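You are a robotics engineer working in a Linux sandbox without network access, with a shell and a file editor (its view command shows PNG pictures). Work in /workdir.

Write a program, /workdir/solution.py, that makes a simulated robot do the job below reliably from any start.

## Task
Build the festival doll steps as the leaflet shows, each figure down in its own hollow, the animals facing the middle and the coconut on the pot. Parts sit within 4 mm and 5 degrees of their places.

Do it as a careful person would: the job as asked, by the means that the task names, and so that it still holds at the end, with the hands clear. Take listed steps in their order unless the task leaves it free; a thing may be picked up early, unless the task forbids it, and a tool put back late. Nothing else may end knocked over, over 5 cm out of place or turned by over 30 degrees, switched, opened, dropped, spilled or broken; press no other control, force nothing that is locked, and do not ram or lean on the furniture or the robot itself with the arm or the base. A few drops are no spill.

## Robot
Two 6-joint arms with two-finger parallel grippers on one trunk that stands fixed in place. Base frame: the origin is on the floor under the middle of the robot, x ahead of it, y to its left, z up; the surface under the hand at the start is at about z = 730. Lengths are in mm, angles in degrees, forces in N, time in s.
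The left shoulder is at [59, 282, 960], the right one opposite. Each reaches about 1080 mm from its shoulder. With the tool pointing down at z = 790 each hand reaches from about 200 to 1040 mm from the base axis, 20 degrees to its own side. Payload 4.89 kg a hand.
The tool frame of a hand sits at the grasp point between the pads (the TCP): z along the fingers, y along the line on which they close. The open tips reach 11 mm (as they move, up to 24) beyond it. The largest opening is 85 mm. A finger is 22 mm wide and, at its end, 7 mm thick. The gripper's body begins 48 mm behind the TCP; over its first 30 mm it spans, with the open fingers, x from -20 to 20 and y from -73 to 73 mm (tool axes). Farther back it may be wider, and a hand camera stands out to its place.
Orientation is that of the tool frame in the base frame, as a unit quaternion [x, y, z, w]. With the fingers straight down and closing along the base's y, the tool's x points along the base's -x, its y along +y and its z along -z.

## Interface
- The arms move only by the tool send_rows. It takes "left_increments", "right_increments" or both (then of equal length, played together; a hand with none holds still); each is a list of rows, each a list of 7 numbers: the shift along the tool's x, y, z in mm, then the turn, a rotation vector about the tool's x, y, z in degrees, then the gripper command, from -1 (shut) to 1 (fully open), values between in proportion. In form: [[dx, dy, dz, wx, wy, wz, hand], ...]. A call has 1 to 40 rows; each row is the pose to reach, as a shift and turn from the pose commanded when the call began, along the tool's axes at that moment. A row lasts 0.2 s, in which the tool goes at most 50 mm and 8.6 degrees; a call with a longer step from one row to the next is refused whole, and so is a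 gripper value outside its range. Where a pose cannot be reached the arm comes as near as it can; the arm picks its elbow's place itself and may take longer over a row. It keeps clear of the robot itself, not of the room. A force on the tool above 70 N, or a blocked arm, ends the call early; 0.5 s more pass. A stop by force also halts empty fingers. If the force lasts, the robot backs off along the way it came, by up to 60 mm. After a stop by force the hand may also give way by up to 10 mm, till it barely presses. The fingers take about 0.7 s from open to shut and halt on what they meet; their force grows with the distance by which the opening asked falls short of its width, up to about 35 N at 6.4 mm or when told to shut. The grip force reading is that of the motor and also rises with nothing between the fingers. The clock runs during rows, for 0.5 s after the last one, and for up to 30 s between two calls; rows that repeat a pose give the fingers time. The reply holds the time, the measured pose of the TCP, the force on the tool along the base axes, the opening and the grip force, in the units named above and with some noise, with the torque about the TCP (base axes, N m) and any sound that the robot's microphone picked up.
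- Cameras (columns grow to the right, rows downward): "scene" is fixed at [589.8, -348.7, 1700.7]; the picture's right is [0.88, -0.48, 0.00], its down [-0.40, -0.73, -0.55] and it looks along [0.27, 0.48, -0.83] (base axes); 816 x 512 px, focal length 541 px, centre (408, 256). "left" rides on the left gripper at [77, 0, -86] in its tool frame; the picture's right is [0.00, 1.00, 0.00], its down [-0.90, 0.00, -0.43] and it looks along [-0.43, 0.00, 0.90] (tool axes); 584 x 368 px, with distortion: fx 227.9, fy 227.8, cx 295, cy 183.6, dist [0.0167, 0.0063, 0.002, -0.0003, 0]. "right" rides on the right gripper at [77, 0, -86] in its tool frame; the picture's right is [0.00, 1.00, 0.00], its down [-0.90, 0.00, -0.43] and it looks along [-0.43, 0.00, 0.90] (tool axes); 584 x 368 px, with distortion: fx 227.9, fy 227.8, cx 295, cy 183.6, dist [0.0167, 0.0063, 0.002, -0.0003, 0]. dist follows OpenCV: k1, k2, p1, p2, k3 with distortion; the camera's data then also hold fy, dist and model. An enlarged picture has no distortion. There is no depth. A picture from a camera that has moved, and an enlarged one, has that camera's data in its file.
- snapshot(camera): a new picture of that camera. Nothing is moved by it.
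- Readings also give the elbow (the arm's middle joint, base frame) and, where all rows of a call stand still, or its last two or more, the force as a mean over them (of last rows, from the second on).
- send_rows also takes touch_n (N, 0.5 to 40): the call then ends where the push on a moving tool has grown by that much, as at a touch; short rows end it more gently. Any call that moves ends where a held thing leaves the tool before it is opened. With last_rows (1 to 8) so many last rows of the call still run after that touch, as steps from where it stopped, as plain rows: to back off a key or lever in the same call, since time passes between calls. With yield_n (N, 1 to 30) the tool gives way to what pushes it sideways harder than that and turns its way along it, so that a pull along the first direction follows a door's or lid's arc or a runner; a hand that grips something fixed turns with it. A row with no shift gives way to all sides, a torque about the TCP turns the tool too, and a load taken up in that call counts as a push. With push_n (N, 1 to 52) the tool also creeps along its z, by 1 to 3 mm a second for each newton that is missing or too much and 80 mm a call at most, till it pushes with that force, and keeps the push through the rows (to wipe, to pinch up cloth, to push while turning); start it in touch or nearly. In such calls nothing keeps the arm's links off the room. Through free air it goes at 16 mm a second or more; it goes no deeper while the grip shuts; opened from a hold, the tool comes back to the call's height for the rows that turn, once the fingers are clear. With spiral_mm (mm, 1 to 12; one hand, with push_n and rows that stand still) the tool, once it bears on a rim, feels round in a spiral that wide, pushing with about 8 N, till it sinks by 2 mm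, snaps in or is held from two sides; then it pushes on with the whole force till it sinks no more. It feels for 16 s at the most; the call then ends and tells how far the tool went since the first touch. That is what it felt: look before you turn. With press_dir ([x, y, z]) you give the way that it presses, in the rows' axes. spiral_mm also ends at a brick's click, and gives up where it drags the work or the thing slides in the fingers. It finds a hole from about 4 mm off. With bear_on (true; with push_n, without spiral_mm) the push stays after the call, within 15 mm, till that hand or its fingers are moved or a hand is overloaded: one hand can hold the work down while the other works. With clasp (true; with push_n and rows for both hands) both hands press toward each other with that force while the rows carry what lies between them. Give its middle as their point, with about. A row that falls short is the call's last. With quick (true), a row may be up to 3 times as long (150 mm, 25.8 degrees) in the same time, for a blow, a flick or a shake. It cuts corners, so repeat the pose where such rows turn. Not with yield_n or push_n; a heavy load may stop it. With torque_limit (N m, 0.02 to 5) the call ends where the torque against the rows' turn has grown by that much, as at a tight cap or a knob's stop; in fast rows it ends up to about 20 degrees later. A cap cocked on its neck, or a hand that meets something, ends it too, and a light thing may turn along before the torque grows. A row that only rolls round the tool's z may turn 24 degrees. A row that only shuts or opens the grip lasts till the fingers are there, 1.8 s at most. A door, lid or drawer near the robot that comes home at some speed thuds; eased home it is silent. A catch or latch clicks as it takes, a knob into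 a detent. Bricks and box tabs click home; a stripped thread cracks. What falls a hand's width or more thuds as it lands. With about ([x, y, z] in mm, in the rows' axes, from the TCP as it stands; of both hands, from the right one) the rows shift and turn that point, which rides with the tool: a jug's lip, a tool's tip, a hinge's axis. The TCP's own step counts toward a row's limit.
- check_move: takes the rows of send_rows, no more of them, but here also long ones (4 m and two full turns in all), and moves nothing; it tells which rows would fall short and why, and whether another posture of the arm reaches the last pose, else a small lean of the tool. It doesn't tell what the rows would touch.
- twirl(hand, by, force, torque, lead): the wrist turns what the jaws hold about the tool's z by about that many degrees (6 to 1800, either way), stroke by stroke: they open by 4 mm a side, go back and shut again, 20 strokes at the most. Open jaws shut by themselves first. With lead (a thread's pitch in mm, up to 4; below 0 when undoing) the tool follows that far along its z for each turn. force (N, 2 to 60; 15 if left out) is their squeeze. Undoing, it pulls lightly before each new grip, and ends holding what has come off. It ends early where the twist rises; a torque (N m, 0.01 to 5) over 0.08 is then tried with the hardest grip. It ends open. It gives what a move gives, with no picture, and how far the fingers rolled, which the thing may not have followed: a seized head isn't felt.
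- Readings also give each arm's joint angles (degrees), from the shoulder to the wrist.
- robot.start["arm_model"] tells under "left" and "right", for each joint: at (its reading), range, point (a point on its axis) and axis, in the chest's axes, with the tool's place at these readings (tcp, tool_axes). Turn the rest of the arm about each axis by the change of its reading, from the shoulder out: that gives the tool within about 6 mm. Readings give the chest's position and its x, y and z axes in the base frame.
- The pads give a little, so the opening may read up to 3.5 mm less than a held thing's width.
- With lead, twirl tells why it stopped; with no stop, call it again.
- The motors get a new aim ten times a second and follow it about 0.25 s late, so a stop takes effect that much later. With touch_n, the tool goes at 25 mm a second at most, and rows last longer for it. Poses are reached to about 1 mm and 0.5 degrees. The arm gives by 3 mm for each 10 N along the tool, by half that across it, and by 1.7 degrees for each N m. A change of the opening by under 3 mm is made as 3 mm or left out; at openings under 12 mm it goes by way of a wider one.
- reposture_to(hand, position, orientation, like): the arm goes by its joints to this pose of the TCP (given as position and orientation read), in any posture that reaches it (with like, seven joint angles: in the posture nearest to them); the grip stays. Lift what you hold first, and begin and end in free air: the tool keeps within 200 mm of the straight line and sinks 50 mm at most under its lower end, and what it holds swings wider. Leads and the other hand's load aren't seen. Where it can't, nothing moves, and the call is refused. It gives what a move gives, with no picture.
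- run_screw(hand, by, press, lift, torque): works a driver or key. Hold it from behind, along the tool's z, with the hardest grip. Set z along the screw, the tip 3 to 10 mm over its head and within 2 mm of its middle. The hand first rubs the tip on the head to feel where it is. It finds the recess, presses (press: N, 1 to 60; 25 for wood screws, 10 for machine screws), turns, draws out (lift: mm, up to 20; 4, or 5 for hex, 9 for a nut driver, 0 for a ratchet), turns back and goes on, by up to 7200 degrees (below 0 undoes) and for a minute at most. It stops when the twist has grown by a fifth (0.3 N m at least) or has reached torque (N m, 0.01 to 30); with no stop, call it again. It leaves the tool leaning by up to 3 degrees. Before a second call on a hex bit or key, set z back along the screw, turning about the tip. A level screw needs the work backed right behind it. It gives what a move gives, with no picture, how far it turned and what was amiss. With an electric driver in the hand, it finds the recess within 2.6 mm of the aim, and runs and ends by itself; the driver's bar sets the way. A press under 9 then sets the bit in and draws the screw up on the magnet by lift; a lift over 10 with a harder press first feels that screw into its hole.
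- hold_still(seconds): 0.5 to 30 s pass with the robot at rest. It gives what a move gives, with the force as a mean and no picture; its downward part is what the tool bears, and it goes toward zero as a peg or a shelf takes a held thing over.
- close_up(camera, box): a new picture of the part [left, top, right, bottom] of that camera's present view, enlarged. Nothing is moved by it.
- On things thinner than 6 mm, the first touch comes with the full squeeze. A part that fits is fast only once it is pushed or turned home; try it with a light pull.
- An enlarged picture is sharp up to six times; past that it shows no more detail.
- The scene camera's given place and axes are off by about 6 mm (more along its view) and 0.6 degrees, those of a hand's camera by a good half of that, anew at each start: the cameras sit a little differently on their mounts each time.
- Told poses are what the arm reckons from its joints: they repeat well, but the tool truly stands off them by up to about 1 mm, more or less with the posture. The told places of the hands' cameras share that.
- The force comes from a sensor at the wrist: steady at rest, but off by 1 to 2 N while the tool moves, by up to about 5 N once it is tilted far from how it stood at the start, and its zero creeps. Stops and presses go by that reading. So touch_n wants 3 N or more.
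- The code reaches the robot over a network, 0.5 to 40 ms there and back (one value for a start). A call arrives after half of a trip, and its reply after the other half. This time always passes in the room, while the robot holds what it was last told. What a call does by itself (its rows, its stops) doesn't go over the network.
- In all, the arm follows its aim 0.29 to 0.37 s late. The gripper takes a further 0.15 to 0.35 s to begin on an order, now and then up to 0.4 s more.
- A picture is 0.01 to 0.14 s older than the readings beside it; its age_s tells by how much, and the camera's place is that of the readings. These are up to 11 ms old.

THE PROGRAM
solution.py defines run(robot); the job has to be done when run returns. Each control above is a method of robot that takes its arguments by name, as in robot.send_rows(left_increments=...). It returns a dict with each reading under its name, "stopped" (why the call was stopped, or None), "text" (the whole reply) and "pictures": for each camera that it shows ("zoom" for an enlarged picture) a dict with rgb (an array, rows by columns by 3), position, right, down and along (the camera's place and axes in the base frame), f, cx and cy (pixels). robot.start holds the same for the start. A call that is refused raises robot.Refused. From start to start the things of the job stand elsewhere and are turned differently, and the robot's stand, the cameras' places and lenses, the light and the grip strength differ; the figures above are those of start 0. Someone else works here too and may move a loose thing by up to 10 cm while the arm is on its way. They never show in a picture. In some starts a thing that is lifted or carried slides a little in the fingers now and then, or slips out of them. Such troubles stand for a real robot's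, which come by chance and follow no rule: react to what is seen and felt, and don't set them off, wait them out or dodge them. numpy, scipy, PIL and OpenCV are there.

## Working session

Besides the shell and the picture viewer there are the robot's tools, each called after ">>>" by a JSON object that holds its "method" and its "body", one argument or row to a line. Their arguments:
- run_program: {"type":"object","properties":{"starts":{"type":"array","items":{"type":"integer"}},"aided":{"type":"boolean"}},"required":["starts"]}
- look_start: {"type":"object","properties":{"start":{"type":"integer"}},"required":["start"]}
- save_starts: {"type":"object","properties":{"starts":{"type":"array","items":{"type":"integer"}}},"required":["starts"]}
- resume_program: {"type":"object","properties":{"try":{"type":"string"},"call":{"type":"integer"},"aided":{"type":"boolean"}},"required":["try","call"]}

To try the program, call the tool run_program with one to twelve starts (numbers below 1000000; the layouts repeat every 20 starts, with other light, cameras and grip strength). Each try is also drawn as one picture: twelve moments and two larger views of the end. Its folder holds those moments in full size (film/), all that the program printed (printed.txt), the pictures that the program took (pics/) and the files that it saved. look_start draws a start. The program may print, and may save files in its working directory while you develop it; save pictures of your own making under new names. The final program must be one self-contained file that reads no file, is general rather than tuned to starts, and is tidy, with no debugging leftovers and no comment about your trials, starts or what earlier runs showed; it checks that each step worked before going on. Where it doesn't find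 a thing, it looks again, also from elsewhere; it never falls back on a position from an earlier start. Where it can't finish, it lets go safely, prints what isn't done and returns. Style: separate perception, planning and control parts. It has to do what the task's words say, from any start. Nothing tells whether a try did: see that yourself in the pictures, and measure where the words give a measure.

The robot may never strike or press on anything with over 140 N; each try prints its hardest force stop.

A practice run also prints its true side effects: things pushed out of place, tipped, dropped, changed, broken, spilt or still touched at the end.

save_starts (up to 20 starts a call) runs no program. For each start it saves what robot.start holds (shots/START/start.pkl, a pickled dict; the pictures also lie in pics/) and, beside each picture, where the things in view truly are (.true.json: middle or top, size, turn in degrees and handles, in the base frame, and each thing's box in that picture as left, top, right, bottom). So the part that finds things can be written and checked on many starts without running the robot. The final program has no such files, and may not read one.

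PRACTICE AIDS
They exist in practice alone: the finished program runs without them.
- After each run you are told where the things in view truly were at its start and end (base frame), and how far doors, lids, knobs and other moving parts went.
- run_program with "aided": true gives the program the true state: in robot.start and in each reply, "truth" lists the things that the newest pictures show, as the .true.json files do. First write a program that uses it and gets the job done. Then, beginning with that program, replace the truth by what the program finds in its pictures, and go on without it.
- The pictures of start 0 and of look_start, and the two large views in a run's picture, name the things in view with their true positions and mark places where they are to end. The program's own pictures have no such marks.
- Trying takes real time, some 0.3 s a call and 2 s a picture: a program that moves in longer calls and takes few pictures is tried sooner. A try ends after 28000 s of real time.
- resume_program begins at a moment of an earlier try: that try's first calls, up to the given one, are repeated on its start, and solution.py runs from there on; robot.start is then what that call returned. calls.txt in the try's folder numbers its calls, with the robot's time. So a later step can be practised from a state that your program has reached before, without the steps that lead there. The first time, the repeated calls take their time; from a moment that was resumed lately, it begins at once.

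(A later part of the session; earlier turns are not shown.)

```bash
cd /workdir; cat src/e_world.py src/f_planning.py
```

```text
# =============================================================================
# Perception: keeping track of the things
# =============================================================================

GOOD_MATCH = 0.27
RESTING_SPREAD = (3, 3, 1.2, 0.3, 0.3, 3)


@dataclass(eq=False)
class Thing:
    kind: Kind
    pose: np.ndarray

    @property
    def part(self):
        return self.kind.shape, self.pose

    @property
    def middle(self):
        return carry(self.pose, self.kind.shape.middle)

    def corners(self, margin=0.0):
        low, high = self.kind.shape.low - margin, self.kind.shape.high + margin
        return carry(self.pose, box(*np.c_[low, high].ravel()))


class World:
    """What is known of the things on the table."""

    def __init__(self):
        self.things = []
        self.places = leaflet_places()
        self.fixtures = [(Solids([box(560, 1400, -700, 1000, TABLE_Z - 40, TABLE_Z)]), np.eye(4))]
        self.unexplored = [(Solids([box(600, 1400, -700, 1000, TABLE_Z, TABLE_Z + 140)]), np.eye(4))]

    def all(self, *kinds):
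        return [thing for thing in self.things if thing.kind in kinds]

    @property
    def base(self):
        return self.all(BASE)[0]

    @property
    def stand(self):
        return [self.base] + [place.thing for place in self.places if place.thing]

    def loose(self, kind):
        return [thing for thing in self.all(kind) if thing not in self.stand]

    def parts(self, without=()):
        return [thing.part for thing in self.things if thing not in without]

    def obstacles(self, without=()):
        return self.parts(without) + self.fixtures + self.unexplored

    def seat(self, place):
        if place.bearer is None:
            return self.base.pose @ place.offset
        return (place.bearer.thing.pose if place.bearer.thing else self.seat(place.bearer)) @ place.offset

    def seats(self, place):
        return [self.seat(place) @ spin for spin in place.kind.spins]

    def nearest_seat(self, place, pose):
        return min(self.seats(place), key=lambda seat: apart(seat, pose)[1])

    def move_stand(self, motion):
        for thing in self.stand:
            thing.pose = motion @ thing.pose

    def on_floor(self, points, without=()):
        """The points, set onto whatever level top lies there."""
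        points = np.array(points, float)
        points[:, 2] = TABLE_Z
        for thing in self.all(BOARD_TRAY, FIGURE_TRAY, BASE, TREAD):
            if thing not in without and lean(thing.pose) < 5:
                shape, local = thing.kind.shape, carry(inverse(thing.pose), points)
                over = ((local > shape.low) & (local < shape.high))[:, :2].all(1)
                points[over, 2] = np.maximum(points[over, 2], thing.pose[2, 3] + shape.high[2])
        return points

    def is_taken(self, kind, pose, without=()):
        """Whether a thing at this pose would lie inside another one."""
        points = carry(pose, kind.shape.face_points[::5])
        for other in self.things:
            if other not in without and np.linalg.norm(other.middle - points.mean(0)) < other.kind.shape.radius + kind.shape.radius:
                inside = other.kind.shape.gap(carry(inverse(other.pose), points)) < -1
                if inside.mean() > (0.3 if other.kind in (BASE, TREAD) else 0.06):
                    return True
        return False


class Perception:
    """Takes pictures and finds the things in them."""

    def __init__(self, robot, hands, world):
        self.robot, self.hands, self.world = robot, hands, world
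        self.corrections = {name: np.eye(4) for name in robot.start["pictures"]}
        self.whole = {name: View(name, picture, np.eye(4), []) for name, picture in robot.start["pictures"].items()}

    def look(self, camera, points=None):
        """A new picture, enlarged about the points."""
        whole = self.whole[camera]
        low, high = np.zeros(2), whole.size
        if points is not None:
            told = self.hands[camera].pose @ CAMERA_ON_TOOL if camera in self.hands else whole.told
            pixels = np.clip(whole.project(points, told @ self.corrections[camera]), 0, whole.size)
            size = np.minimum(np.maximum(np.ptp(pixels, axis=0) + 8, whole.size / 5), whole.size)
            low = np.clip((pixels.min(0) + pixels.max(0) - size) / 2, 0, whole.size - size)
            high = low + size
        picture = self.robot.close_up(camera=camera, box=[float(v) for v in (*low, *high)])["pictures"]["zoom"]
        robot_parts = [(gripper(round(hand.width) + 1, name != camera), hand.pose) for name, hand in self.hands.items()]
        robot_parts += [(hand.arm.solids(hand.joints), np.eye(4)) for name, hand in self.hands.items() if name != camera]
        return View(camera, picture, self.corrections[camera], robot_parts)

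    def match(self, kind, pose, views, without=()):
        """How well the pictures bear out such a thing at this pose (0 to 1), or None if it hardly shows."""
        others = self.world.parts(without)
        edges, length = edge_support(kind.shape, pose, views, others)
        return edges * colour_support(kind.shape, pose, views, others) if length > 1.5 * kind.shape.radius else None

    def calibrate(self, camera, views):
        """Finds how a hand's camera sits on its mount, from several views of the base."""
        base = Guess([self.world.base.part], self.world.base.pose, (10, 10, 1, 0.15, 0.15, 3))
        step = fit([base], views, reaches=(12, 9, 6, 4, 2, 1, 0.8), loose_cameras={camera: (4, 4, 10, 0.5, 0.5, 0.5)})[camera]
        if edge_support(BASE.shape, base.pose, views)[0] < 0.65:
            return False
        self.corrections[camera] = self.corrections[camera] @ twist(step)
        self.world.base.pose = base.pose
        return True

    def candidates(self, kind, views, places, step, rests, count, without=()):
        """Likely poses of such a thing, fitted to the pictures."""
        spread = RESTING_SPREAD[:5] + (10 if kind.is_figure else 3,)
        others = self.world.parts(without)
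        for pose in likely_poses(kind.shape, views, rests, kind.fold, places, step, count):
            guess = Guess([(kind.shape, pose)], shift(*carry(pose, kind.shape.middle)), spread)
            fit([guess], views, others)
            yield guess.pose

    def best(self, kind, poses, views, without=()):
        """The free pose that the pictures bear out best, if it is good enough."""
        rated = [(self.match(kind, pose, views, without) or 0, k) for k, pose in enumerate(poses)
                 if not self.world.is_taken(kind, pose, without)]
        return poses[max(rated)[1]] if rated and max(rated)[0] > GOOD_MATCH else None

    def discover(self, kind, views, middle, first, second):
        """Adds the missing things of a kind that stand upright in the area; tells whether all are known now."""
        if len(self.world.all(kind)) < kind.count:
            step = 5 if kind.is_figure else 9
            places = grid(middle, first, second, step)
            if kind.pinches and kind is not BASE:
                places = self.world.on_floor(places, self.world.all(TREAD))
            poses = list(self.candidates(kind, views, places, step, [np.eye(4)], kind.count + 3))
            while len(self.world.all(kind)) < kind.count and (pose := self.best(kind, poses, views)) is not None:
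                self.world.things.append(Thing(kind, pose))
                if kind.blocks is not None:
                    self.world.fixtures.append((blocks_shape(8), pose @ turn(Z, kind.blocks)))
        return len(self.world.all(kind)) == kind.count

    def locate(self, thing, views):
        """Corrects the pose of a thing that should be about where it was; tells whether it is there."""
        spread = RESTING_SPREAD[:5] + (6 if thing.kind.is_figure else 2,)
        guess = Guess([thing.part], shift(*thing.middle), spread)
        fit([guess], views, self.world.parts([thing]), (4, 2.5, 1.5, 0.8))
        if (self.match(thing.kind, guess.pose, views, [thing]) or 0) < GOOD_MATCH:
            return False
        thing.pose = guess.pose
        return True

    def stand_guess(self, place):
        """The parts of the stand that tell where a place is."""
        things = [thing for thing in self.world.stand if thing is not place.thing
                  and (not thing.kind.is_figure or place.bearer and thing is place.bearer.thing)]
        return things, Guess([thing.part for thing in things], shift(*self.world.seat(place)[:3, 3]), (3, 3, 1.5, 0.3, 0.3, 1))

    def measure(self, hand, place, views):
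        """Corrects the poses of the held thing and of the stand; tells whether the pictures bear them out."""
        thing = hand.load
        things, stand = self.stand_guess(place)
        held = Guess([thing.part], hand.pose @ shift(0, 0, 12), (3, 0.5, 2, 0.6, 4, 0.6))
        loose = {view.camera: (1.5, 1.5, 1.5, 0.25, 0.25, 0.25) for view in views if view.camera != hand.name}
        fit([held, stand], views, self.world.parts(things + [thing]), (4, 2.5, 1.5, 0.8, 0.8), loose)
        self.world.move_stand(stand.motion)
        hand.regard(held.pose)
        return (self.match(thing.kind, thing.pose, views, [thing]) or 0) > GOOD_MATCH

    def is_seated(self, place, views):
        """Measures a thing on its place and tells whether it sits as it should."""
        thing = place.thing
        things, stand = self.stand_guess(place)
        guess = Guess([thing.part], thing.pose, (2, 2, 0.8, 0.5, 0.5, 3))
        fit([guess, stand], views, self.world.parts(things + [thing]))
        self.world.move_stand(stand.motion)
        thing.pose = guess.pose
        distance, angle = apart(self.world.nearest_seat(place, thing.pose), thing.pose)
        askew = angle if thing.kind.fold else lean(thing.pose)
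        return distance < 3 and askew < 4 and (self.match(thing.kind, thing.pose, views, [thing]) or 0) > GOOD_MATCH


# =============================================================================
# Planning
# =============================================================================

RELEASE_GAP = 7.0
LIFT = 22.0
TRAVEL_ROOM = 18.0


@dataclass(eq=False)
class Grasp:
    """The tool's pose in the frame of a thing, the width there, and how far back the fingers are clear of it."""
    pose: np.ndarray
    width: float
    back: float
    cost: float


@functools.cache
def grasps_of(kind):
    found = []
    for pinch in kind.pinches:
        fingers = gripper_points(round(pinch.width + 3))
        for tilt, roll, depth, yaw in itertools.product(pinch.tilts, (0, 180), pinch.depths, pinch.turns):
            pose = shift(*pinch.point) @ aimed(yaw, tilt, roll) @ shift(0, 0, depth - fingertip(pinch.width))
            if tilt == 0 and roll or not pinch.in_hollows and kind.shape.gap(carry(pose, fingers)).min() < 0:
                continue
            local = carry(inverse(pose), kind.shape.edge_points)
            back = np.clip(fingertip(pinch.width) - local[np.abs(local[:, 0]) < 16, 2].min() + 14, 36, 70)
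            cost = pinch.cost + (tilt / 35) ** 2 + roll / 360 + pinch.depths.index(depth)
            found.append(Grasp(pose, pinch.width, back, cost))
    return found


def aimed(azimuth, tilt, roll):
    """The tool pointing down, tilted toward the azimuth and rolled."""
    return turn(Z, azimuth) @ turn(Y, -tilt) @ TOOL_DOWN @ turn(Z, roll)


def looking_at(target, distance, azimuth, tilt, roll):
    """The tool's pose at which its camera has the target just clear of the fingers."""
    return shift(*target) @ aimed(azimuth, tilt, roll) @ shift(*-carry(CAMERA_ON_TOOL, distance * unit((0, -0.1, 1))))


def hover_shift(kind, base_pose):
    """From a thing's seat to where it waits for a look."""
    ahead = 8.0 if kind is TREAD or kind.is_figure else 0.0
    return (kind.entry + 9) * Z - ahead * base_pose[:3, 0]


class Room:
    """Obstacles, and how near an arm comes to them."""

    def __init__(self, parts):
        self.parts = parts
        corners = [carry(pose, solids.corners) for solids, pose in parts]
        self.bounds = [(c.min(0), c.max(0)) for c in corners]

    def gaps(self, points, limit):
        gaps = np.full(len(points), limit, np.float32)
        low, high = points.min(0) - limit, points.max(0) + limit
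        x, y, z = np.ascontiguousarray(points.T)
        for (solids, pose), (a, b) in zip(self.parts, self.bounds):
            if (a < high).all() and (b > low).all():
                near = np.flatnonzero((z < b[2] + limit) & (y > a[1] - limit) & (y < b[1] + limit) & (x > a[0] - limit) & (x < b[0] + limit))
                for some in np.split(near, np.arange(20000, len(near), 20000)) if len(near) else ():
                    gaps[some] = np.minimum(gaps[some], solids.gap(carry(inverse(pose), points[some])))
        return gaps

    def clearance(self, arm, joints, points, limit):
        """For each row of joint angles, the least gap to the links and to the given points of the tool frame."""
        tools = arm.tool(joints).astype(np.float32)
        swept = np.asarray(points, np.float32) @ tools[:, :3, :3].transpose(0, 2, 1) + tools[:, None, :3, 3]
        centres, radii = arm.balls(joints)
        links = self.gaps(centres.reshape(-1, 3), limit + radii.max()).reshape(len(tools), -1) - radii
        return np.minimum(self.gaps(swept.reshape(-1, 3), limit).reshape(len(tools), -1).min(1), links.min(1))

    def blocks_sight(self, eyes, target):
        blocked = np.zeros(len(eyes), bool)
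        for solids, pose in self.parts:
            blocked |= solids.hides(carry(inverse(pose), eyes), carry(inverse(pose), target))
        return blocked


def body_of(hand, joints=None):
    """An arm with its hand, as obstacles."""
    joints = hand.joints if joints is None else joints
    return [(hand.arm.solids(joints), np.eye(4)), (gripper(round(max(hand.width, hand.opening))), hand.arm.tool(joints)[0])]


def load_points(kind, grasp):
    return carry(inverse(grasp.pose), np.vstack([kind.shape.edge_points[::4], kind.shape.face_points[::6]]))


class Planner:
    """Chooses hands, grasps, places to look from and ways through the room."""

    def __init__(self, hands, world):
        self.hands, self.world = hands, world

    def other(self, hand):
        return next(other for other in self.hands.values() if other is not hand)

    def swept_points(self, hand):
        widths = {round(hand.width)} | (set() if hand.load else {round(hand.opening)})
        points = [gripper_points(width)[::2] for width in widths]
        return np.vstack(points + ([load_points(hand.load.kind, hand.grasp)] if hand.load else []))

    def route(self, hand, target, mind_other=True):
        """Joint angles of the corners of a free way to the target pose, or None."""
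        arm, points = hand.arm, self.swept_points(hand)
        room = Room(self.world.obstacles([hand.load]) + (body_of(self.other(hand)) if mind_other else []))
        (start, goal), reachable = arm.solve([hand.pose, target])
        room_at = room.clearance(arm, [start, goal], points, TRAVEL_ROOM)
        if not reachable[1] or room_at[1] < -1:
            return None

        def is_free(a, b):
            joints = np.linspace(a, b, int(np.abs(b - a) @ (1.3, 1.3, 0.9, 0.45, 0.35, 0.2)) + 2)
            tools = arm.tool(joints)
            needed = np.full(len(joints), TRAVEL_ROOM - 0.5)
            for end, gap in zip((hand.pose, target), room_at):
                needed = np.minimum(needed, gap - 1 + 0.1 * np.linalg.norm(tools[:, :3, 3] - end[:3, 3], axis=1))
            return all((room.clearance(arm, joints[k::4], points, TRAVEL_ROOM) >= needed[k::4]).all() for k in range(min(4, len(joints))))

        def exits(joints, pose):
            raised = [joints + angle * np.array([0, -1, 0, -1, 0, 0]) for angle in (3, 6, 10, 15)]
            straight = [arm.solve(way) for d in (40, 90) for way in (shift(0, 0, d) @ pose, pose @ shift(0, 0, -d))]
            ways = [[joints]] + [[joints, via] for via in raised] + [[joints, via[0]] for via, ok in straight if ok[0]]
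            ways = [way for way in ways if is_free(way[0], way[-1])]
            higher = [way + [way[-1] + angle * np.array([0, -1, 0.4, -0.6, 0, 0])] for way in ways[1:] for angle in (8, 16)]
            return ways + higher

        if is_free(start, goal):
            return [start, goal]
        ways = [out + back[::-1] for out, back in itertools.product(exits(start, hand.pose), exits(goal, target))]
        ways.sort(key=lambda way: np.sum(np.max(np.abs(np.diff(way, axis=0)) * (3, 3, 2, 1, 1, 1), axis=1)) + 10 * len(way))
        checked = {}
        for way in ways:
            if all(checked[key] if (key := (*a, *b)) in checked else checked.setdefault(key, is_free(a, b)) for a, b in zip(way, way[1:])):
                return way
        return None

    def viewpoint(self, hand, target, wishes):
        """The first of the wished (distance, azimuth, tilt, roll) from which the hand can look at the target."""
        room = Room(self.world.obstacles([hand.load]) + (body_of(self.other(hand)) if self.other(hand).load else []))
        for wish in wishes:
            pose = looking_at(target, *wish)
            joints, reachable = hand.arm.solve(pose)
            if reachable[0] and joints[0, 2] > 18 and room.clearance(hand.arm, joints, gripper_points(85), 20)[0] > 15:
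                return pose
        return None

    def station_costs(self, arm, kind, poses, grasps, rise, room):
        """The cost of taking or leaving a thing at each of the poses (rows) by each of the grasps (columns)."""
        tools = (np.array(poses)[:, None] @ np.array([grasp.pose for grasp in grasps])).reshape(-1, 4, 4)
        widths, backs = np.tile([(round(grasp.width + RELEASE_GAP), grasp.back) for grasp in grasps], (len(poses), 1)).T
        _, first, copies = np.unique(np.c_[(tools.reshape(-1, 16) * 20 + 0.013).round(), widths], axis=0, return_index=True, return_inverse=True)
        tools, widths, backs = tools[first], widths[first], backs[first]
        stops = np.tile(tools, (4, 1, 1, 1))
        stops[1, :, :3, 3] += rise
        stops[2:, :, :3, 3] -= np.multiply.outer((0.4, 1.0), backs[:, None] * tools[:, :3, 2])
        joints, reachable = arm.solve(stops)
        strain = arm.strain(joints).reshape(4, -1).max(0)
        joints = joints.reshape(4, -1, 6)
        alive = reachable.reshape(4, -1).all(0) & (np.ptp(joints, axis=0).max(1) < 40)
        gaps = np.full(len(tools), 8.0)
        for stop, width in itertools.product(joints, np.unique(widths)):
            some = np.flatnonzero(alive & (widths == width))
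            if len(some):
                gaps[some] = np.minimum(gaps[some], room.clearance(arm, stop[some], gripper_points(int(width)), 8))
                alive &= gaps > 1.2
        costs = np.where(alive, strain + ((8 - gaps) / 2.5) ** 2, np.inf)
        if np.ptp(np.array(poses)[:, :3, 3], axis=0).max() < 1:
            eyes = (stops[1] @ CAMERA_ON_TOOL)[alive, :3, 3]
            costs[alive] += 4 * room.blocks_sight(eyes, carry(poses[0], kind.shape.middle) + rise)
        return costs[copies.ravel()].reshape(len(poses), -1)

    def seat_costs(self, hand, place, grasps, without):
        rise = hover_shift(place.kind, self.world.base.pose)
        return self.station_costs(hand.arm, place.kind, self.world.seats(place), grasps, rise, Room(self.world.obstacles(without)))

    def take_costs(self, hand, thing, grasps):
        room = Room(self.world.obstacles([thing]))
        costs = self.station_costs(hand.arm, thing.kind, [thing.pose], grasps, LIFT * Z, room)[0]
        return costs + [grasp.cost for grasp in grasps]

    def choose_pick(self, place, things):
        """The hand, thing and grasp that lead to the place best: straight, by a hand-over or by setting it down."""
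        grasps = grasps_of(place.kind)
        seating = {hand: self.seat_costs(hand, place, grasps, things).min(0) for hand in self.hands.values()}
        taking = {(hand, thing): self.take_costs(hand, thing, grasps) for hand in self.hands.values() for thing in things}
        options = [(cost, hand, thing, grasp, cost + onward + 1.5 * (hand.name == "right"))
                   for (hand, thing), costs in taking.items()
                   for grasp, cost, onward in zip(grasps, costs, seating[hand]) if np.isfinite(cost)]
        if not options:
            return None
        straight = min(options, key=lambda option: option[4])
        if straight[4] < 25:
            return straight[1:4]
        onward = {hand: (seating[hand] + [grasp.cost for grasp in grasps]) for hand in seating}
        for _, hand, thing, grasp, _ in sorted(options, key=lambda option: option[0])[:25]:
            if self.choose_regrasp(hand, thing, grasp, onward):
                return hand, thing, grasp
        return straight[1:4] if np.isfinite(straight[4]) else None

    def choose_seat(self, hand, place):
        """The seat that the hand reaches best with the thing as it holds it, or None."""
        costs = self.seat_costs(hand, place, [hand.grasp], [hand.load])[:, 0]
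        seats = self.world.seats(place)
        rolls = hand.arm.solve([seat @ hand.grasp.pose for seat in seats])[0][:, 5]
        best = np.argmin(costs + np.abs(rolls - hand.joints[5]) / 200)
        return (seats[best], costs[best]) if np.isfinite(costs[best]) else (None, np.inf)

    def onward_costs(self, place, thing):
        grasps = grasps_of(place.kind)
        return {hand: self.seat_costs(hand, place, grasps, [thing]).min(0) + [grasp.cost for grasp in grasps] for hand in self.hands.values()}

    def choose_regrasp(self, hand, thing, grasp, onward):
        """A pose for the thing and, if it is to be handed over there, the other hand's grasp."""
        if thing.kind.is_figure or thing.kind is TREAD:
            spot = self.choose_spot(hand, thing, grasp, onward)
            return None if spot is None else (spot, None)
        return self.choose_hand_over(hand, thing, grasp, onward[self.other(hand)])

    def choose_spot(self, hand, thing, grasp, onward=None):
        """A free pose on a tray where the hand can set the thing down, and from where it can go on."""
        room, kind = Room(self.world.obstacles([thing])), thing.kind
        trays = self.world.all(BOARD_TRAY, FIGURE_TRAY)
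        spots = np.vstack([carry(tray.pose, grid(tray.kind.shape.high * Z, 135 * X, 105 * Y, 30)) for tray in trays])
        crowd = Room([part for part in room.parts if part[0] not in [tray.kind.shape for tray in trays] + [self.world.fixtures[0][0]]])
        spots = spots[np.argsort(np.abs(spots[:, 1] - 100) / 30 + spots[:, 0] / 10 - crowd.gaps(spots + 5 * Z, 70), kind="stable")]
        best, grasps = (np.inf, None), grasps_of(kind)
        for spot in spots[:40:4]:
            poses = [shift(*spot) @ turn(Z, yaw) for yaw in range(0, 360, 30)]
            poses = [pose for pose in poses if crowd.gaps(carry(pose, kind.shape.face_points[::4]), 20).min() > 12]
            if not poses:
                continue
            costs = self.station_costs(hand.arm, kind, poses, [grasp], LIFT * Z, room)[:, 0]
            if onward and np.isfinite(costs).any():
                costs += np.min([(self.station_costs(taker.arm, kind, poses, [grasps[k] for k in good], LIFT * Z, room) + after[good]).min(1)
                                 for taker, after in onward.items() for good in [np.argsort(after)[:8]]], axis=0)
            best = min(best, (costs.min(), poses[costs.argmin()]), key=lambda option: option[0])
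            if best[0] < 12:
                break
        return best[1]

    def choose_hand_over(self, giver, thing, grasp, onward):
        """A pose in the air and a grasp by which the other hand can take the thing there."""
        taker, grasps = self.other(giver), grasps_of(thing.kind)
        room = Room(self.world.obstacles([thing]))
        held_by = gripper(round(grasp.width + 2 * RELEASE_GAP))
        poses = np.array([shift(x, y, z) @ turn(Z, yaw) @ turn(X, tilt) @ shift(*-thing.kind.shape.middle)
                          for x, y, z in ((760, -60, 900), (720, 0, 950), (760, 0, 1010), (700, 100, 1040))
                          for yaw in range(0, 360, 30) for tilt in (0, 45, -45, 90, -90)])
        giving, reachable = giver.arm.solve(poses @ grasp.pose)
        poses, giving = poses[reachable], giving[reachable]
        for k in np.argsort(onward)[:30]:
            second = grasps[k]
            fingers = carry(inverse(grasp.pose) @ second.pose, gripper_points(round(second.width + 2 * RELEASE_GAP)))
            if not np.isfinite(onward[k]) or not len(poses) or held_by.gap(fingers).min() < 15:
                continue
            taking, reachable = taker.arm.solve(poses @ second.pose)
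            reachable &= taker.arm.solve(poses @ second.pose @ shift(0, 0, -second.back))[1]
            costs = giver.arm.strain(giving) + taker.arm.strain(taking) + poses[:, 2, 3] / 100 + 2 - 2 * poses[:, 2, 2]
            for j in [j for j in np.argsort(costs) if reachable[j]][:10]:
                points = np.vstack([gripper_points(round(grasp.width)), load_points(thing.kind, grasp)])
                both = Room(room.parts + body_of(giver, giving[j])[:1])
                if room.clearance(giver.arm, giving[j], points, 25)[0] > 20 and \
                        both.clearance(taker.arm, taking[j], gripper_points(round(second.width)), 30)[0] > 25:
                    return poses[j], second
        return None

    def opening_for(self, hand, thing, grasp):
        """As wide an opening for taking the thing as its neighbours allow."""
        room = Room(self.world.obstacles([thing]))
        joints = hand.arm.solve(thing.pose @ grasp.pose)[0]
        gaps = {extra: room.clearance(hand.arm, joints, gripper_points(round(grasp.width + extra)), 8)[0] for extra in (16, 12, 8)}
        return grasp.width + max(gaps, key=lambda extra: min(gaps[extra] + 0.01 * extra, extra / 2))

    def base_shift(self):
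        """The shortest pull on the base that brings the arch's place well within reach."""
        place = next(place for place in self.world.places if place.kind is ARCH)
        base, room = self.world.base, Room(self.world.fixtures[:1])
        beside = Room(self.world.parts([base]))
        options = []
        for distance in (0, 15, 25, 35, 44):
            pull = shift(*-distance * base.pose[:3, 0])
            if distance and beside.gaps(carry(pull @ base.pose, BASE.shape.edge_points), 10).min() < 4:
                break
            grasps, rise = grasps_of(ARCH), hover_shift(ARCH, base.pose)
            cost = min(self.station_costs(hand.arm, ARCH, [pull @ self.world.seat(place)], grasps, rise, room).min() for hand in self.hands.values())
            options.append((max(min(cost, 99), 2.0), distance))
        return -min(options)[1] * base.pose[:3, 0]
```

```bash
cd /workdir; cat src/g_control.py src/h_job.py; cat dev/dl.py dev/t15.py
```

```text
# =============================================================================
# Control
# =============================================================================

class Trouble(Exception):
    """A step did not go as planned."""


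class Lost(Trouble):
    """A thing is not where it was thought to be."""

    def __init__(self, thing, why):
        super().__init__(f"the {thing.kind.name} {why}")
        self.thing = thing


class Hand:
    """Moves one arm and its gripper, and knows what they hold."""

    def __init__(self, robot, name):
        self.robot, self.name, self.arm = robot, name, Arm(name)
        self.opening = FULL_OPENING
        self.load = self.grasp = None
        self.read(robot.start)
        self.aim = self.pose

    def read(self, reply):
        self.pose = frame(Rotation.from_quat(reply[f"{self.name}_orientation"]).as_matrix(), reply[f"{self.name}_position"])
        self.joints = np.delete(reply[f"{self.name}_joint angles"], 2)
        self.width = reply[f"{self.name}_width"]
        if self.load:
            self.load.pose = self.pose @ inverse(self.grasp.pose)

    def send(self, poses, rest=2, **guards):
        """Goes through the poses and rests for so many rows; tells whether nothing stopped it."""
        grip = float(np.clip(2 * self.opening / FULL_OPENING - 1, -1, 1))
        rows = [[*map(float, untwist(inverse(self.aim) @ pose)), grip] for pose in list(poses) + list(poses[-1:]) * rest]
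        reply = self.robot.send_rows(**{f"{self.name}_increments": rows}, **guards)
        self.read(reply)
        arrived = not reply["stopped"] and apart(self.pose, poses[-1])[0] < 5
        self.aim = poses[-1] if arrived and not rest else self.pose
        if self.load and self.width < self.grasp.width - 5:
            thing, self.load = self.load, None
            raise Lost(thing, "slipped out of the fingers")
        return arrived

    def travel(self, corners):
        """Follows straight lines in the joint angles, slowly near their ends."""
        poses = []
        for a, b in zip(corners, corners[1:]):
            fine = self.arm.tool(np.linspace(a, b, 40))
            lengths = [max(distance / 45, angle / 7.7) for distance, angle in map(apart, fine, fine[1:])]
            done = np.r_[0, np.cumsum(lengths)]
            count = int(np.ceil(done[-1] + 1.4))
            speeds = np.minimum(1, 0.45 * (1 + np.minimum(np.arange(count), np.arange(count)[::-1])))
            shares = np.interp(np.cumsum(speeds) / speeds.sum() * done[-1], done, np.linspace(0, 1, 40))
            poses += list(self.arm.tool(a + shares[:, None] * (b - a)))
        while poses:
            count = next((k for k, pose in enumerate(poses[:37]) if apart(self.aim, pose)[1] > 165), min(37, len(poses)))
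            some, poses = poses[:count], poses[count:]
            if not self.send(some, 0 if poses else 2):
                raise Trouble(f"the {self.name} arm was held up on its way")

    def slide(self, target, step=15.0, rest=2, **guards):
        """Goes straight to the pose, by steps of at most this length; tells whether it got there."""
        distance, angle = apart(self.aim, target)
        count = int(np.clip(np.ceil(max(distance / step, angle / 4)), 1, 37))
        return self.send([between(self.aim, target, (k + 1) / count) for k in range(count)], rest, **guards)

    def settle(self, target, within):
        for _ in range(4):
            if apart(self.pose, target)[0] > within:
                self.slide(target, rest=1)

    def set_opening(self, opening):
        self.opening = opening
        self.send([self.aim], 0)

    def close_on(self, thing, grasp):
        """Shuts the fingers; tells whether they hold something of the right width."""
        self.set_opening(0)
        if not -4.5 < self.width - grasp.width < 2.5:
            return False
        self.load, self.grasp = thing, replace(grasp)
        self.regard(thing.pose)
        return True

    def regard(self, pose):
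        """Takes the held thing to be at this pose."""
        self.load.pose, self.grasp.pose = pose, inverse(pose) @ self.pose

    def let_go(self, gap=RELEASE_GAP):
        """Opens a little and draws the fingers back."""
        self.load = None
        self.set_opening(max(self.width + gap + 1, 14))
        self.slide(self.aim @ shift(0, 0, -self.grasp.back), 12)


# =============================================================================
# The job
# =============================================================================

PARKED = {"left": shift(480, 520, 1030) @ TOOL_DOWN, "right": shift(480, -440, 1030) @ TOOL_DOWN}
WORK_AREA = {"left": np.array([830.0, 400.0, TABLE_Z]), "right": np.array([830.0, -80.0, TABLE_Z])}


class Builder:
    def __init__(self, robot):
        self.world = World()
        self.hands = {name: Hand(robot, name) for name in ("left", "right")}
        self.eyes = Perception(robot, self.hands, self.world)
        self.planner = Planner(self.hands, self.world)

    # ---- getting about -------------------------------------------------------

    def go(self, hand, target):
        """Moves a hand through free air, parking the other one if it is in the way."""
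        if max(apart(hand.pose, target)) < 1:
            return
        route, other = self.planner.route(hand, target), self.planner.other(hand)
        if route is None and not other.load and apart(other.pose, PARKED[other.name])[0] > 10:
            if (aside := self.planner.route(other, PARKED[other.name])) is not None:
                other.travel(aside)
                route = self.planner.route(hand, target)
        if route is None:
            raise Trouble(f"the {hand.name} arm has no free way")
        hand.travel(route)

    def face(self, hand, target, distance, azimuth, tilt, roll=0):
        """Brings a hand's camera to look at the target, as nearly as it can from this side of its shoulder."""
        toward = target - hand.arm.shoulder
        azimuth += np.degrees(np.arctan2(toward[1], toward[0]))
        wishes = [(distance + farther, azimuth + aside, tilt + more, roll)
                  for aside in (0, -20, 20) for farther in (0, 50, 100) for more in (0, 8, 16, 28)]
        pose = self.planner.viewpoint(hand, target, wishes)
        if pose is not None:
            hand.opening = FULL_OPENING
            self.go(hand, pose)
        return pose is not None

    def views_of(self, hand, target, stations, points=None):
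        return [self.eyes.look(hand.name, points) for station in stations if self.face(hand, target, *station)]

    # ---- learning where things are -------------------------------------------

    def find(self, kinds, hand, middle, first, second, distance):
        """Looks at an area from more and more sides until all things of these kinds are found."""
        views = []
        for stations in (((0, 0), (50, 15)), ((-50, 20),), ((10, 30, 180),)) if len(kinds) > 1 else (((0, 0),), ((40, 15),), ((-40, 15),)):
            views += self.views_of(hand, middle, [(distance, *station) for station in stations])
            if all([self.eyes.discover(kind, views[-2:], middle, first, second) for kind in kinds]):
                return
        raise Trouble("not found: " + ", ".join(kind.name for kind in kinds if len(self.world.all(kind)) < kind.count))

    def calibrate(self, hand):
        base = self.world.base
        for stations in (((300, 0, 18, -110), (290, 0, 32, -15), (300, 25, 25, 70), (300, 0, 25, 150)),
                         ((330, 20, 25, 120), (330, -20, 25, 40), (330, 0, 35, -50), (330, 0, 20, -130))):
            views = self.views_of(hand, base.middle, stations, base.corners(15))
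            if len(views) > 2 and self.eyes.calibrate(hand.name, views):
                return
        raise Trouble(f"the {hand.name} camera could not be calibrated")

    def survey(self):
        left, right = self.hands.values()
        self.find([BASE], left, WORK_AREA["left"] - 150 * Y, 150 * X, 200 * Y, 430)
        for hand, kind in ((left, BOARD_TRAY), (right, FIGURE_TRAY)):
            self.calibrate(hand)
            area = WORK_AREA[hand.name] + (120 * Y if hand is left else 0)
            self.find([kind], hand, area, 130 * X, 150 * Y, 450)
            tray = self.world.all(kind)[0]
            if hand is left:
                self.eyes.discover(LEAFLET, [self.eyes.look("scene")], area + 300 * X, 130 * X, 250 * Y)
            self.find(KEPT_ON[kind], hand, tray.middle + 20 * Z, 175 * tray.pose[:3, 0], 155 * tray.pose[:3, 1], 340)
        self.world.unexplored = []

    def find_again(self, thing):
        raise Trouble(f"the {thing.kind.name} could not be found again")

    # ---- taking and leaving --------------------------------------------------

    def reach_for(self, hand, thing, grasp):
        """Looks at a thing from just behind the grasp, moves in and shuts the fingers on it."""
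        hand.opening = self.planner.opening_for(hand, thing, grasp)
        back = shift(0, 0, -grasp.back)
        self.go(hand, thing.pose @ grasp.pose @ back)
        if abs(hand.width - hand.opening) > 3:
            hand.set_opening(hand.opening)
        if not self.eyes.locate(thing, [self.eyes.look(hand.name, thing.corners(8))]):
            raise Lost(thing, "is not where it was")
        target = thing.pose @ grasp.pose
        hand.slide(target @ shift(0, 0, 6 - grasp.back), rest=1)
        if not hand.slide(target, 5, 1, touch_n=6) or not hand.close_on(thing, grasp):
            hand.set_opening(grasp.width + 14)
            hand.slide(hand.aim @ back, 12)
            raise Trouble(f"the {thing.kind.name} was not gripped")

    def pick(self, hand, thing, grasp):
        self.reach_for(hand, thing, grasp)
        hand.slide(shift(0, 0, LIFT) @ hand.aim, 8, 0)

    def hand_over(self, giver, pose, grasp):
        thing = giver.load
        self.go(giver, pose @ giver.grasp.pose)
        self.reach_for(self.planner.other(giver), thing, grasp)
        giver.let_go(2 * RELEASE_GAP)

    def set_down(self, hand, pose):
        self.go(hand, shift(0, 0, LIFT) @ pose @ hand.grasp.pose)
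        hand.slide(shift(0, 0, -6) @ pose @ hand.grasp.pose, 2.5, 0, touch_n=3)
        hand.let_go()

    def draw_base_near(self):
        """Slides the base toward the robot if the arch could not be put on it otherwise."""
        pull = self.planner.base_shift()
        if pull.any():
            base, hand = self.world.base, self.hands["left"]
            grasps = grasps_of(BASE)
            self.reach_for(hand, base, grasps[np.argmin(self.planner.take_costs(hand, base, grasps))])
            hand.slide(shift(*pull) @ hand.aim, 5)
            hand.let_go()

    # ---- building ------------------------------------------------------------

    def measure(self, hand, place, watched):
        """Looks at the held thing and at its place, with the other hand's camera too if it is watching."""
        thing = hand.load
        seat = Thing(thing.kind, self.world.nearest_seat(place, thing.pose))
        points = np.vstack([thing.corners(8), seat.corners(30)])
        views = [self.eyes.look(hand.name, points)]
        if watched:
            views.append(self.eyes.look(self.planner.other(hand).name, points))
        if not self.eyes.measure(hand, place, views):
            raise Trouble(f"the {thing.kind.name} is not in the hand as it was")

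    def put(self, hand, place, seat):
        """Lowers the held thing into its place and checks that it sits there."""
        thing, kind = hand.load, place.kind
        self.go(hand, shift(*hover_shift(kind, self.world.base.pose)) @ seat @ hand.grasp.pose)
        watched = not kind.is_figure and self.face(self.planner.other(hand), self.world.base.middle + 70 * Z, 440, 5, 35)

        def over_seat(height):
            return shift(0, 0, height) @ self.world.nearest_seat(place, thing.pose) @ hand.grasp.pose

        for attempt in range(4):
            self.measure(hand, place, watched)
            hand.slide(over_seat(kind.entry + (6 if kind is SIDE else 4)), 8)
            if kind is SIDE:
                hand.slide(over_seat(kind.entry + 2.5), 2)
                self.measure(hand, place, watched)
                hand.settle(over_seat(kind.entry + 1.5), 0.25)
            hand.slide(over_seat(-3), 1.6, 0, touch_n=4)
            if hand.pose[2, 3] - over_seat(0)[2, 3] < 2:
                break
            hand.slide(over_seat(kind.entry + 8), 8)
        else:
            raise Trouble(f"the {kind.name} does not go into its place")
        hand.let_go()
        place.thing = thing
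        if not self.eyes.is_seated(place, [self.eyes.look(hand.name, thing.corners(25))]):
            place.thing = None
            raise Lost(thing, "does not sit right")

    def advance(self, place):
        """Takes the next step toward filling a place."""
        hand = next((hand for hand in self.hands.values() if hand.load), None)
        if hand is None:
            choice = self.planner.choose_pick(place, self.world.loose(place.kind))
            if choice is None:
                raise Trouble(f"no {place.kind.name} can be taken")
            return self.pick(*choice)
        seat, cost = self.planner.choose_seat(hand, place)
        regrasp = cost > 25 and self.planner.choose_regrasp(hand, hand.load, hand.grasp, self.planner.onward_costs(place, hand.load))
        if regrasp:
            return self.set_down(hand, regrasp[0]) if regrasp[1] is None else self.hand_over(hand, *regrasp)
        if seat is None:
            raise Trouble(f"the {place.kind.name} cannot be brought to its place")
        return self.put(hand, place, seat)

    def fill(self, place):
        troubles = 0
        while not place.thing and troubles < 3:
            try:
                self.advance(place)
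            except Trouble as trouble:
                troubles += 1
                print(f"{place.name}: {trouble}")
                if isinstance(trouble, Lost):
                    self.find_again(trouble.thing)

    def build(self):
        self.survey()
        self.draw_base_near()
        for place in self.world.places:
            if not place.thing:
                self.fill(place)
            if not place.thing:
                raise Trouble(f"the {place.name} could not be put in place")


def run(robot):
    builder = Builder(robot)
    try:
        builder.build()
    except (Trouble, robot.Refused) as trouble:
        print(f"Stopped: {trouble}")
    missing = [place.name for place in builder.world.places if not place.thing]
    print("Not done: " + ", ".join(missing) if missing else "The doll steps are built.")
import glob,pickle,time,sys,os
for f in sorted(glob.glob('src/*.py')):
    if f[4]<=os.environ.get('UPTO','z'): exec(compile(open(f).read(),f,'exec'))
sys.path.insert(0,'dev'); from mont import mont
np.set_printoptions(suppress=True,linewidth=200,precision=2)
STARTS=[0,1,3,5,8,10,15,18]
def data(s): return pickle.load(open(sorted(glob.glob(f'runs/0[01][09]_start{s}/data.pkl'))[-1],'rb'))
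def camof(k): return 'scene' if k.startswith('scene') else 'right' if k in('wideR','figs','figs0','figs1','figsB') or k.startswith('cr') else 'left'
def mkview(D,k,C=None):
    p=D[k]; c=camof(k); parts=[]
    for h,q in zip(('left','right'),p['q']):
        A=Arm(h); parts.append((gripper(85,h!=c),A.tool(q)[0]))
        if h!=c: parts.append((A.solids(q),np.eye(4)))
    return View(c,p,(C or {}).get(c,np.eye(4)),parts)
def draw(v,items,z=1,others=()):
    im=cv2.resize(np.clip(v.rgb[...,::-1]*(230/np.percentile(v.rgb.max(2),97)),0,255).astype('u1'),None,fx=z,fy=z,interpolation=cv2.INTER_CUBIC)
    for k,(s,T) in enumerate(items):
        i,_=s.seen_edges(carry(inverse(T),v.eye)); P=carry(T,s.edge_points[i]); P=P[v.shows(P,[x for j,x in enumerate(items) if j!=k]+list(others))]
        for u in (v.project(P)+.5)*z: im[int(u[1]),int(u[0])]=(255,0,255); im[int(u[1]),int(u[0])-1]=(255,255,255)
    return im
SH={}
def shp(n):
    if n not in SH: SH[n]=tray_shape(270) if n=='trayL' else tray_shape(300) if n=='trayR' else globals()[n+'_shape']()
    return SH[n]
def layout(tr):
    g=lambda n:sorted([x for x in tr if n in x['name']],key=lambda x:x['centre'][0])
    P=lambda t,z,d=90:shift(*t['centre'][:2],z)@turn(Z,t['yaw']+d)
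    L=[('base',P(g('base')[0],730))]+[('tread',P(t,738)) for t in g('tread')]+[('side',P(t,738,0)) for t in g('side')]+[('apron',P(g('apron')[0],738)),('arch',P(g('arch')[0],738))]
    t=g('tread'); a=np.array(t[2]['centre'])-t[0]['centre']; F=shift(*t[2]['centre'][:2],730)@turn(Z,t[2]['yaw']+90); L.append(('trayL',F@shift(-11.5,-2,0)))
    A=L[7][1]; L.append(('trayR',A@shift(-140.5,0,-8)))
    for x,row in((-265,'elephant drum lamp pot coconut'),(-180,'parrot - cow lamp elephant'),(-90.5,'basket tower parrot cow -')):
        for y,n in zip((120,60,0,-60,-120),row.split()):
            if n!='-': L.append((n,A@shift(x,y,0)@turn(Z,180 if n=='elephant' else 30 if n=='basket' else 0)))
    return L
exec(open('dev/dl.py').read())
class R: 
    def __init__(s,k): s.start=pickle.load(open(f'shots/{k}/start.pkl','rb'))
def truth(s):
    import json; T={}
    for c in ('scene','left','right'):
        for t in json.load(open(f'shots/{s}/pics/000_{c}.true.json'))['things']: T[(t['name'],tuple(t['centre']))]=t
    return list(T.values())
KN={k.name:k for k in(BASE,SIDE,APRON,ARCH,TREAD,PARROT,ELEPHANT,COW,TOWER,DRUM,POT,LAMP,BASKET,COCONUT)}; KN['trayL']=BOARD_TRAY; KN['trayR']=FIGURE_TRAY
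def mk(s):
    b=Builder(R(s)); W=b.world; W.unexplored=[]
    for n,T in layout(truth(s)):
        W.things.append(Thing(KN[n],T))
        if KN[n].blocks is not None: W.fixtures.append((blocks_shape(8),T@turn(Z,KN[n].blocks)))
    return b
def tele(h,T): h.pose=h.aim=T; h.joints=h.arm.solve(T)[0][0]
def desc(T): z=T[:3,2]; return f't{np.degrees(np.arccos(-z[2])):.0f}'
def sim(s,verbose=True):
    b=mk(s); W,P=b.world,b.planner; out=[]
    for h in b.hands.values(): tele(h,PARKED[h.name])
    pull=P.base_shift(); W.move_stand(shift(*pull)); out.append(f'pull{np.linalg.norm(pull):.0f}')
    def go(h,T):
        t=time.time(); r=P.route(h,T)
        if r is None: o=P.other(h); (o.load or tele(o,PARKED[o.name])); r=P.route(h,T)
        tele(h,T)
        if h.load: h.load.pose=T@inverse(h.grasp.pose)
        return ('!NOROUTE' if r is None else str(len(r)))+(f'[{time.time()-t:.0f}s]' if time.time()-t>2 else '')
    for pl in W.places:
        t0=time.time(); txt=pl.name.replace(' ','_')+':'
        for k in range(6):
            h=next((h for h in b.hands.values() if h.load),None)
            if h is None:
                c=P.choose_pick(pl,W.loose(pl.kind))
                if c is None: txt+='!NOPICK'; break
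                h,th,g=c; h.width=h.opening=P.opening_for(h,th,g); txt+=f'{h.name[0]}{desc(th.pose@g.pose)}c{P.take_costs(h,th,[g])[0]:.0f}r'+go(h,th.pose@g.pose@shift(0,0,-g.back))
                h.width=g.width; h.load,h.grasp=th,g; tele(h,shift(0,0,LIFT)@th.pose@g.pose); continue
            seat,cost=P.choose_seat(h,pl); rg=cost>25 and P.choose_regrasp(h,h.load,h.grasp,P.onward_costs(pl,h.load)); th=h.load
            if rg and rg[1] is None:
                txt+='>SPOT'+go(h,shift(0,0,LIFT)@rg[0]@h.grasp.pose); th.pose=rg[0]; h.load=None; tele(h,rg[0]@h.grasp.pose@shift(0,0,-h.grasp.back))
            elif rg:
                txt+='>HO'+go(h,rg[0]@h.grasp.pose); o=P.other(h); o.width=o.opening=22; txt+=go(o,rg[0]@rg[1].pose@shift(0,0,-rg[1].back)); tele(o,rg[0]@rg[1].pose); o.load,o.grasp,o.width=th,rg[1],7; h.load=None; tele(h,h.pose@shift(0,0,-h.grasp.back))
            elif seat is None: txt+='!NOSEAT'; h.load=None; break
            else:
                txt+=f'>c{cost:.0f}r'+go(h,shift(*hover_shift(pl.kind,W.base.pose))@seat@h.grasp.pose); th.pose=seat; pl.thing=th; h.load=None; h.width=h.opening=h.grasp.width+8; tele(h,seat@h.grasp.pose@shift(0,0,-h.grasp.back)); break
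        if not pl.thing: pl.thing=W.loose(pl.kind)[0]; pl.thing.pose=W.seat(pl)
        if verbose or '!' in txt or 'SPOT' in txt or 'HO' in txt or 's]' in txt: out.append(txt+(f'({time.time()-t0:.0f}s)' if verbose else ''))
    print(s,' '.join(out),flush=True)
if __name__=='__main__':
    print(len(gripper_points(30)))
    for s in sys.argv[2:]: sim(int(s),sys.argv[1]=='v')
```

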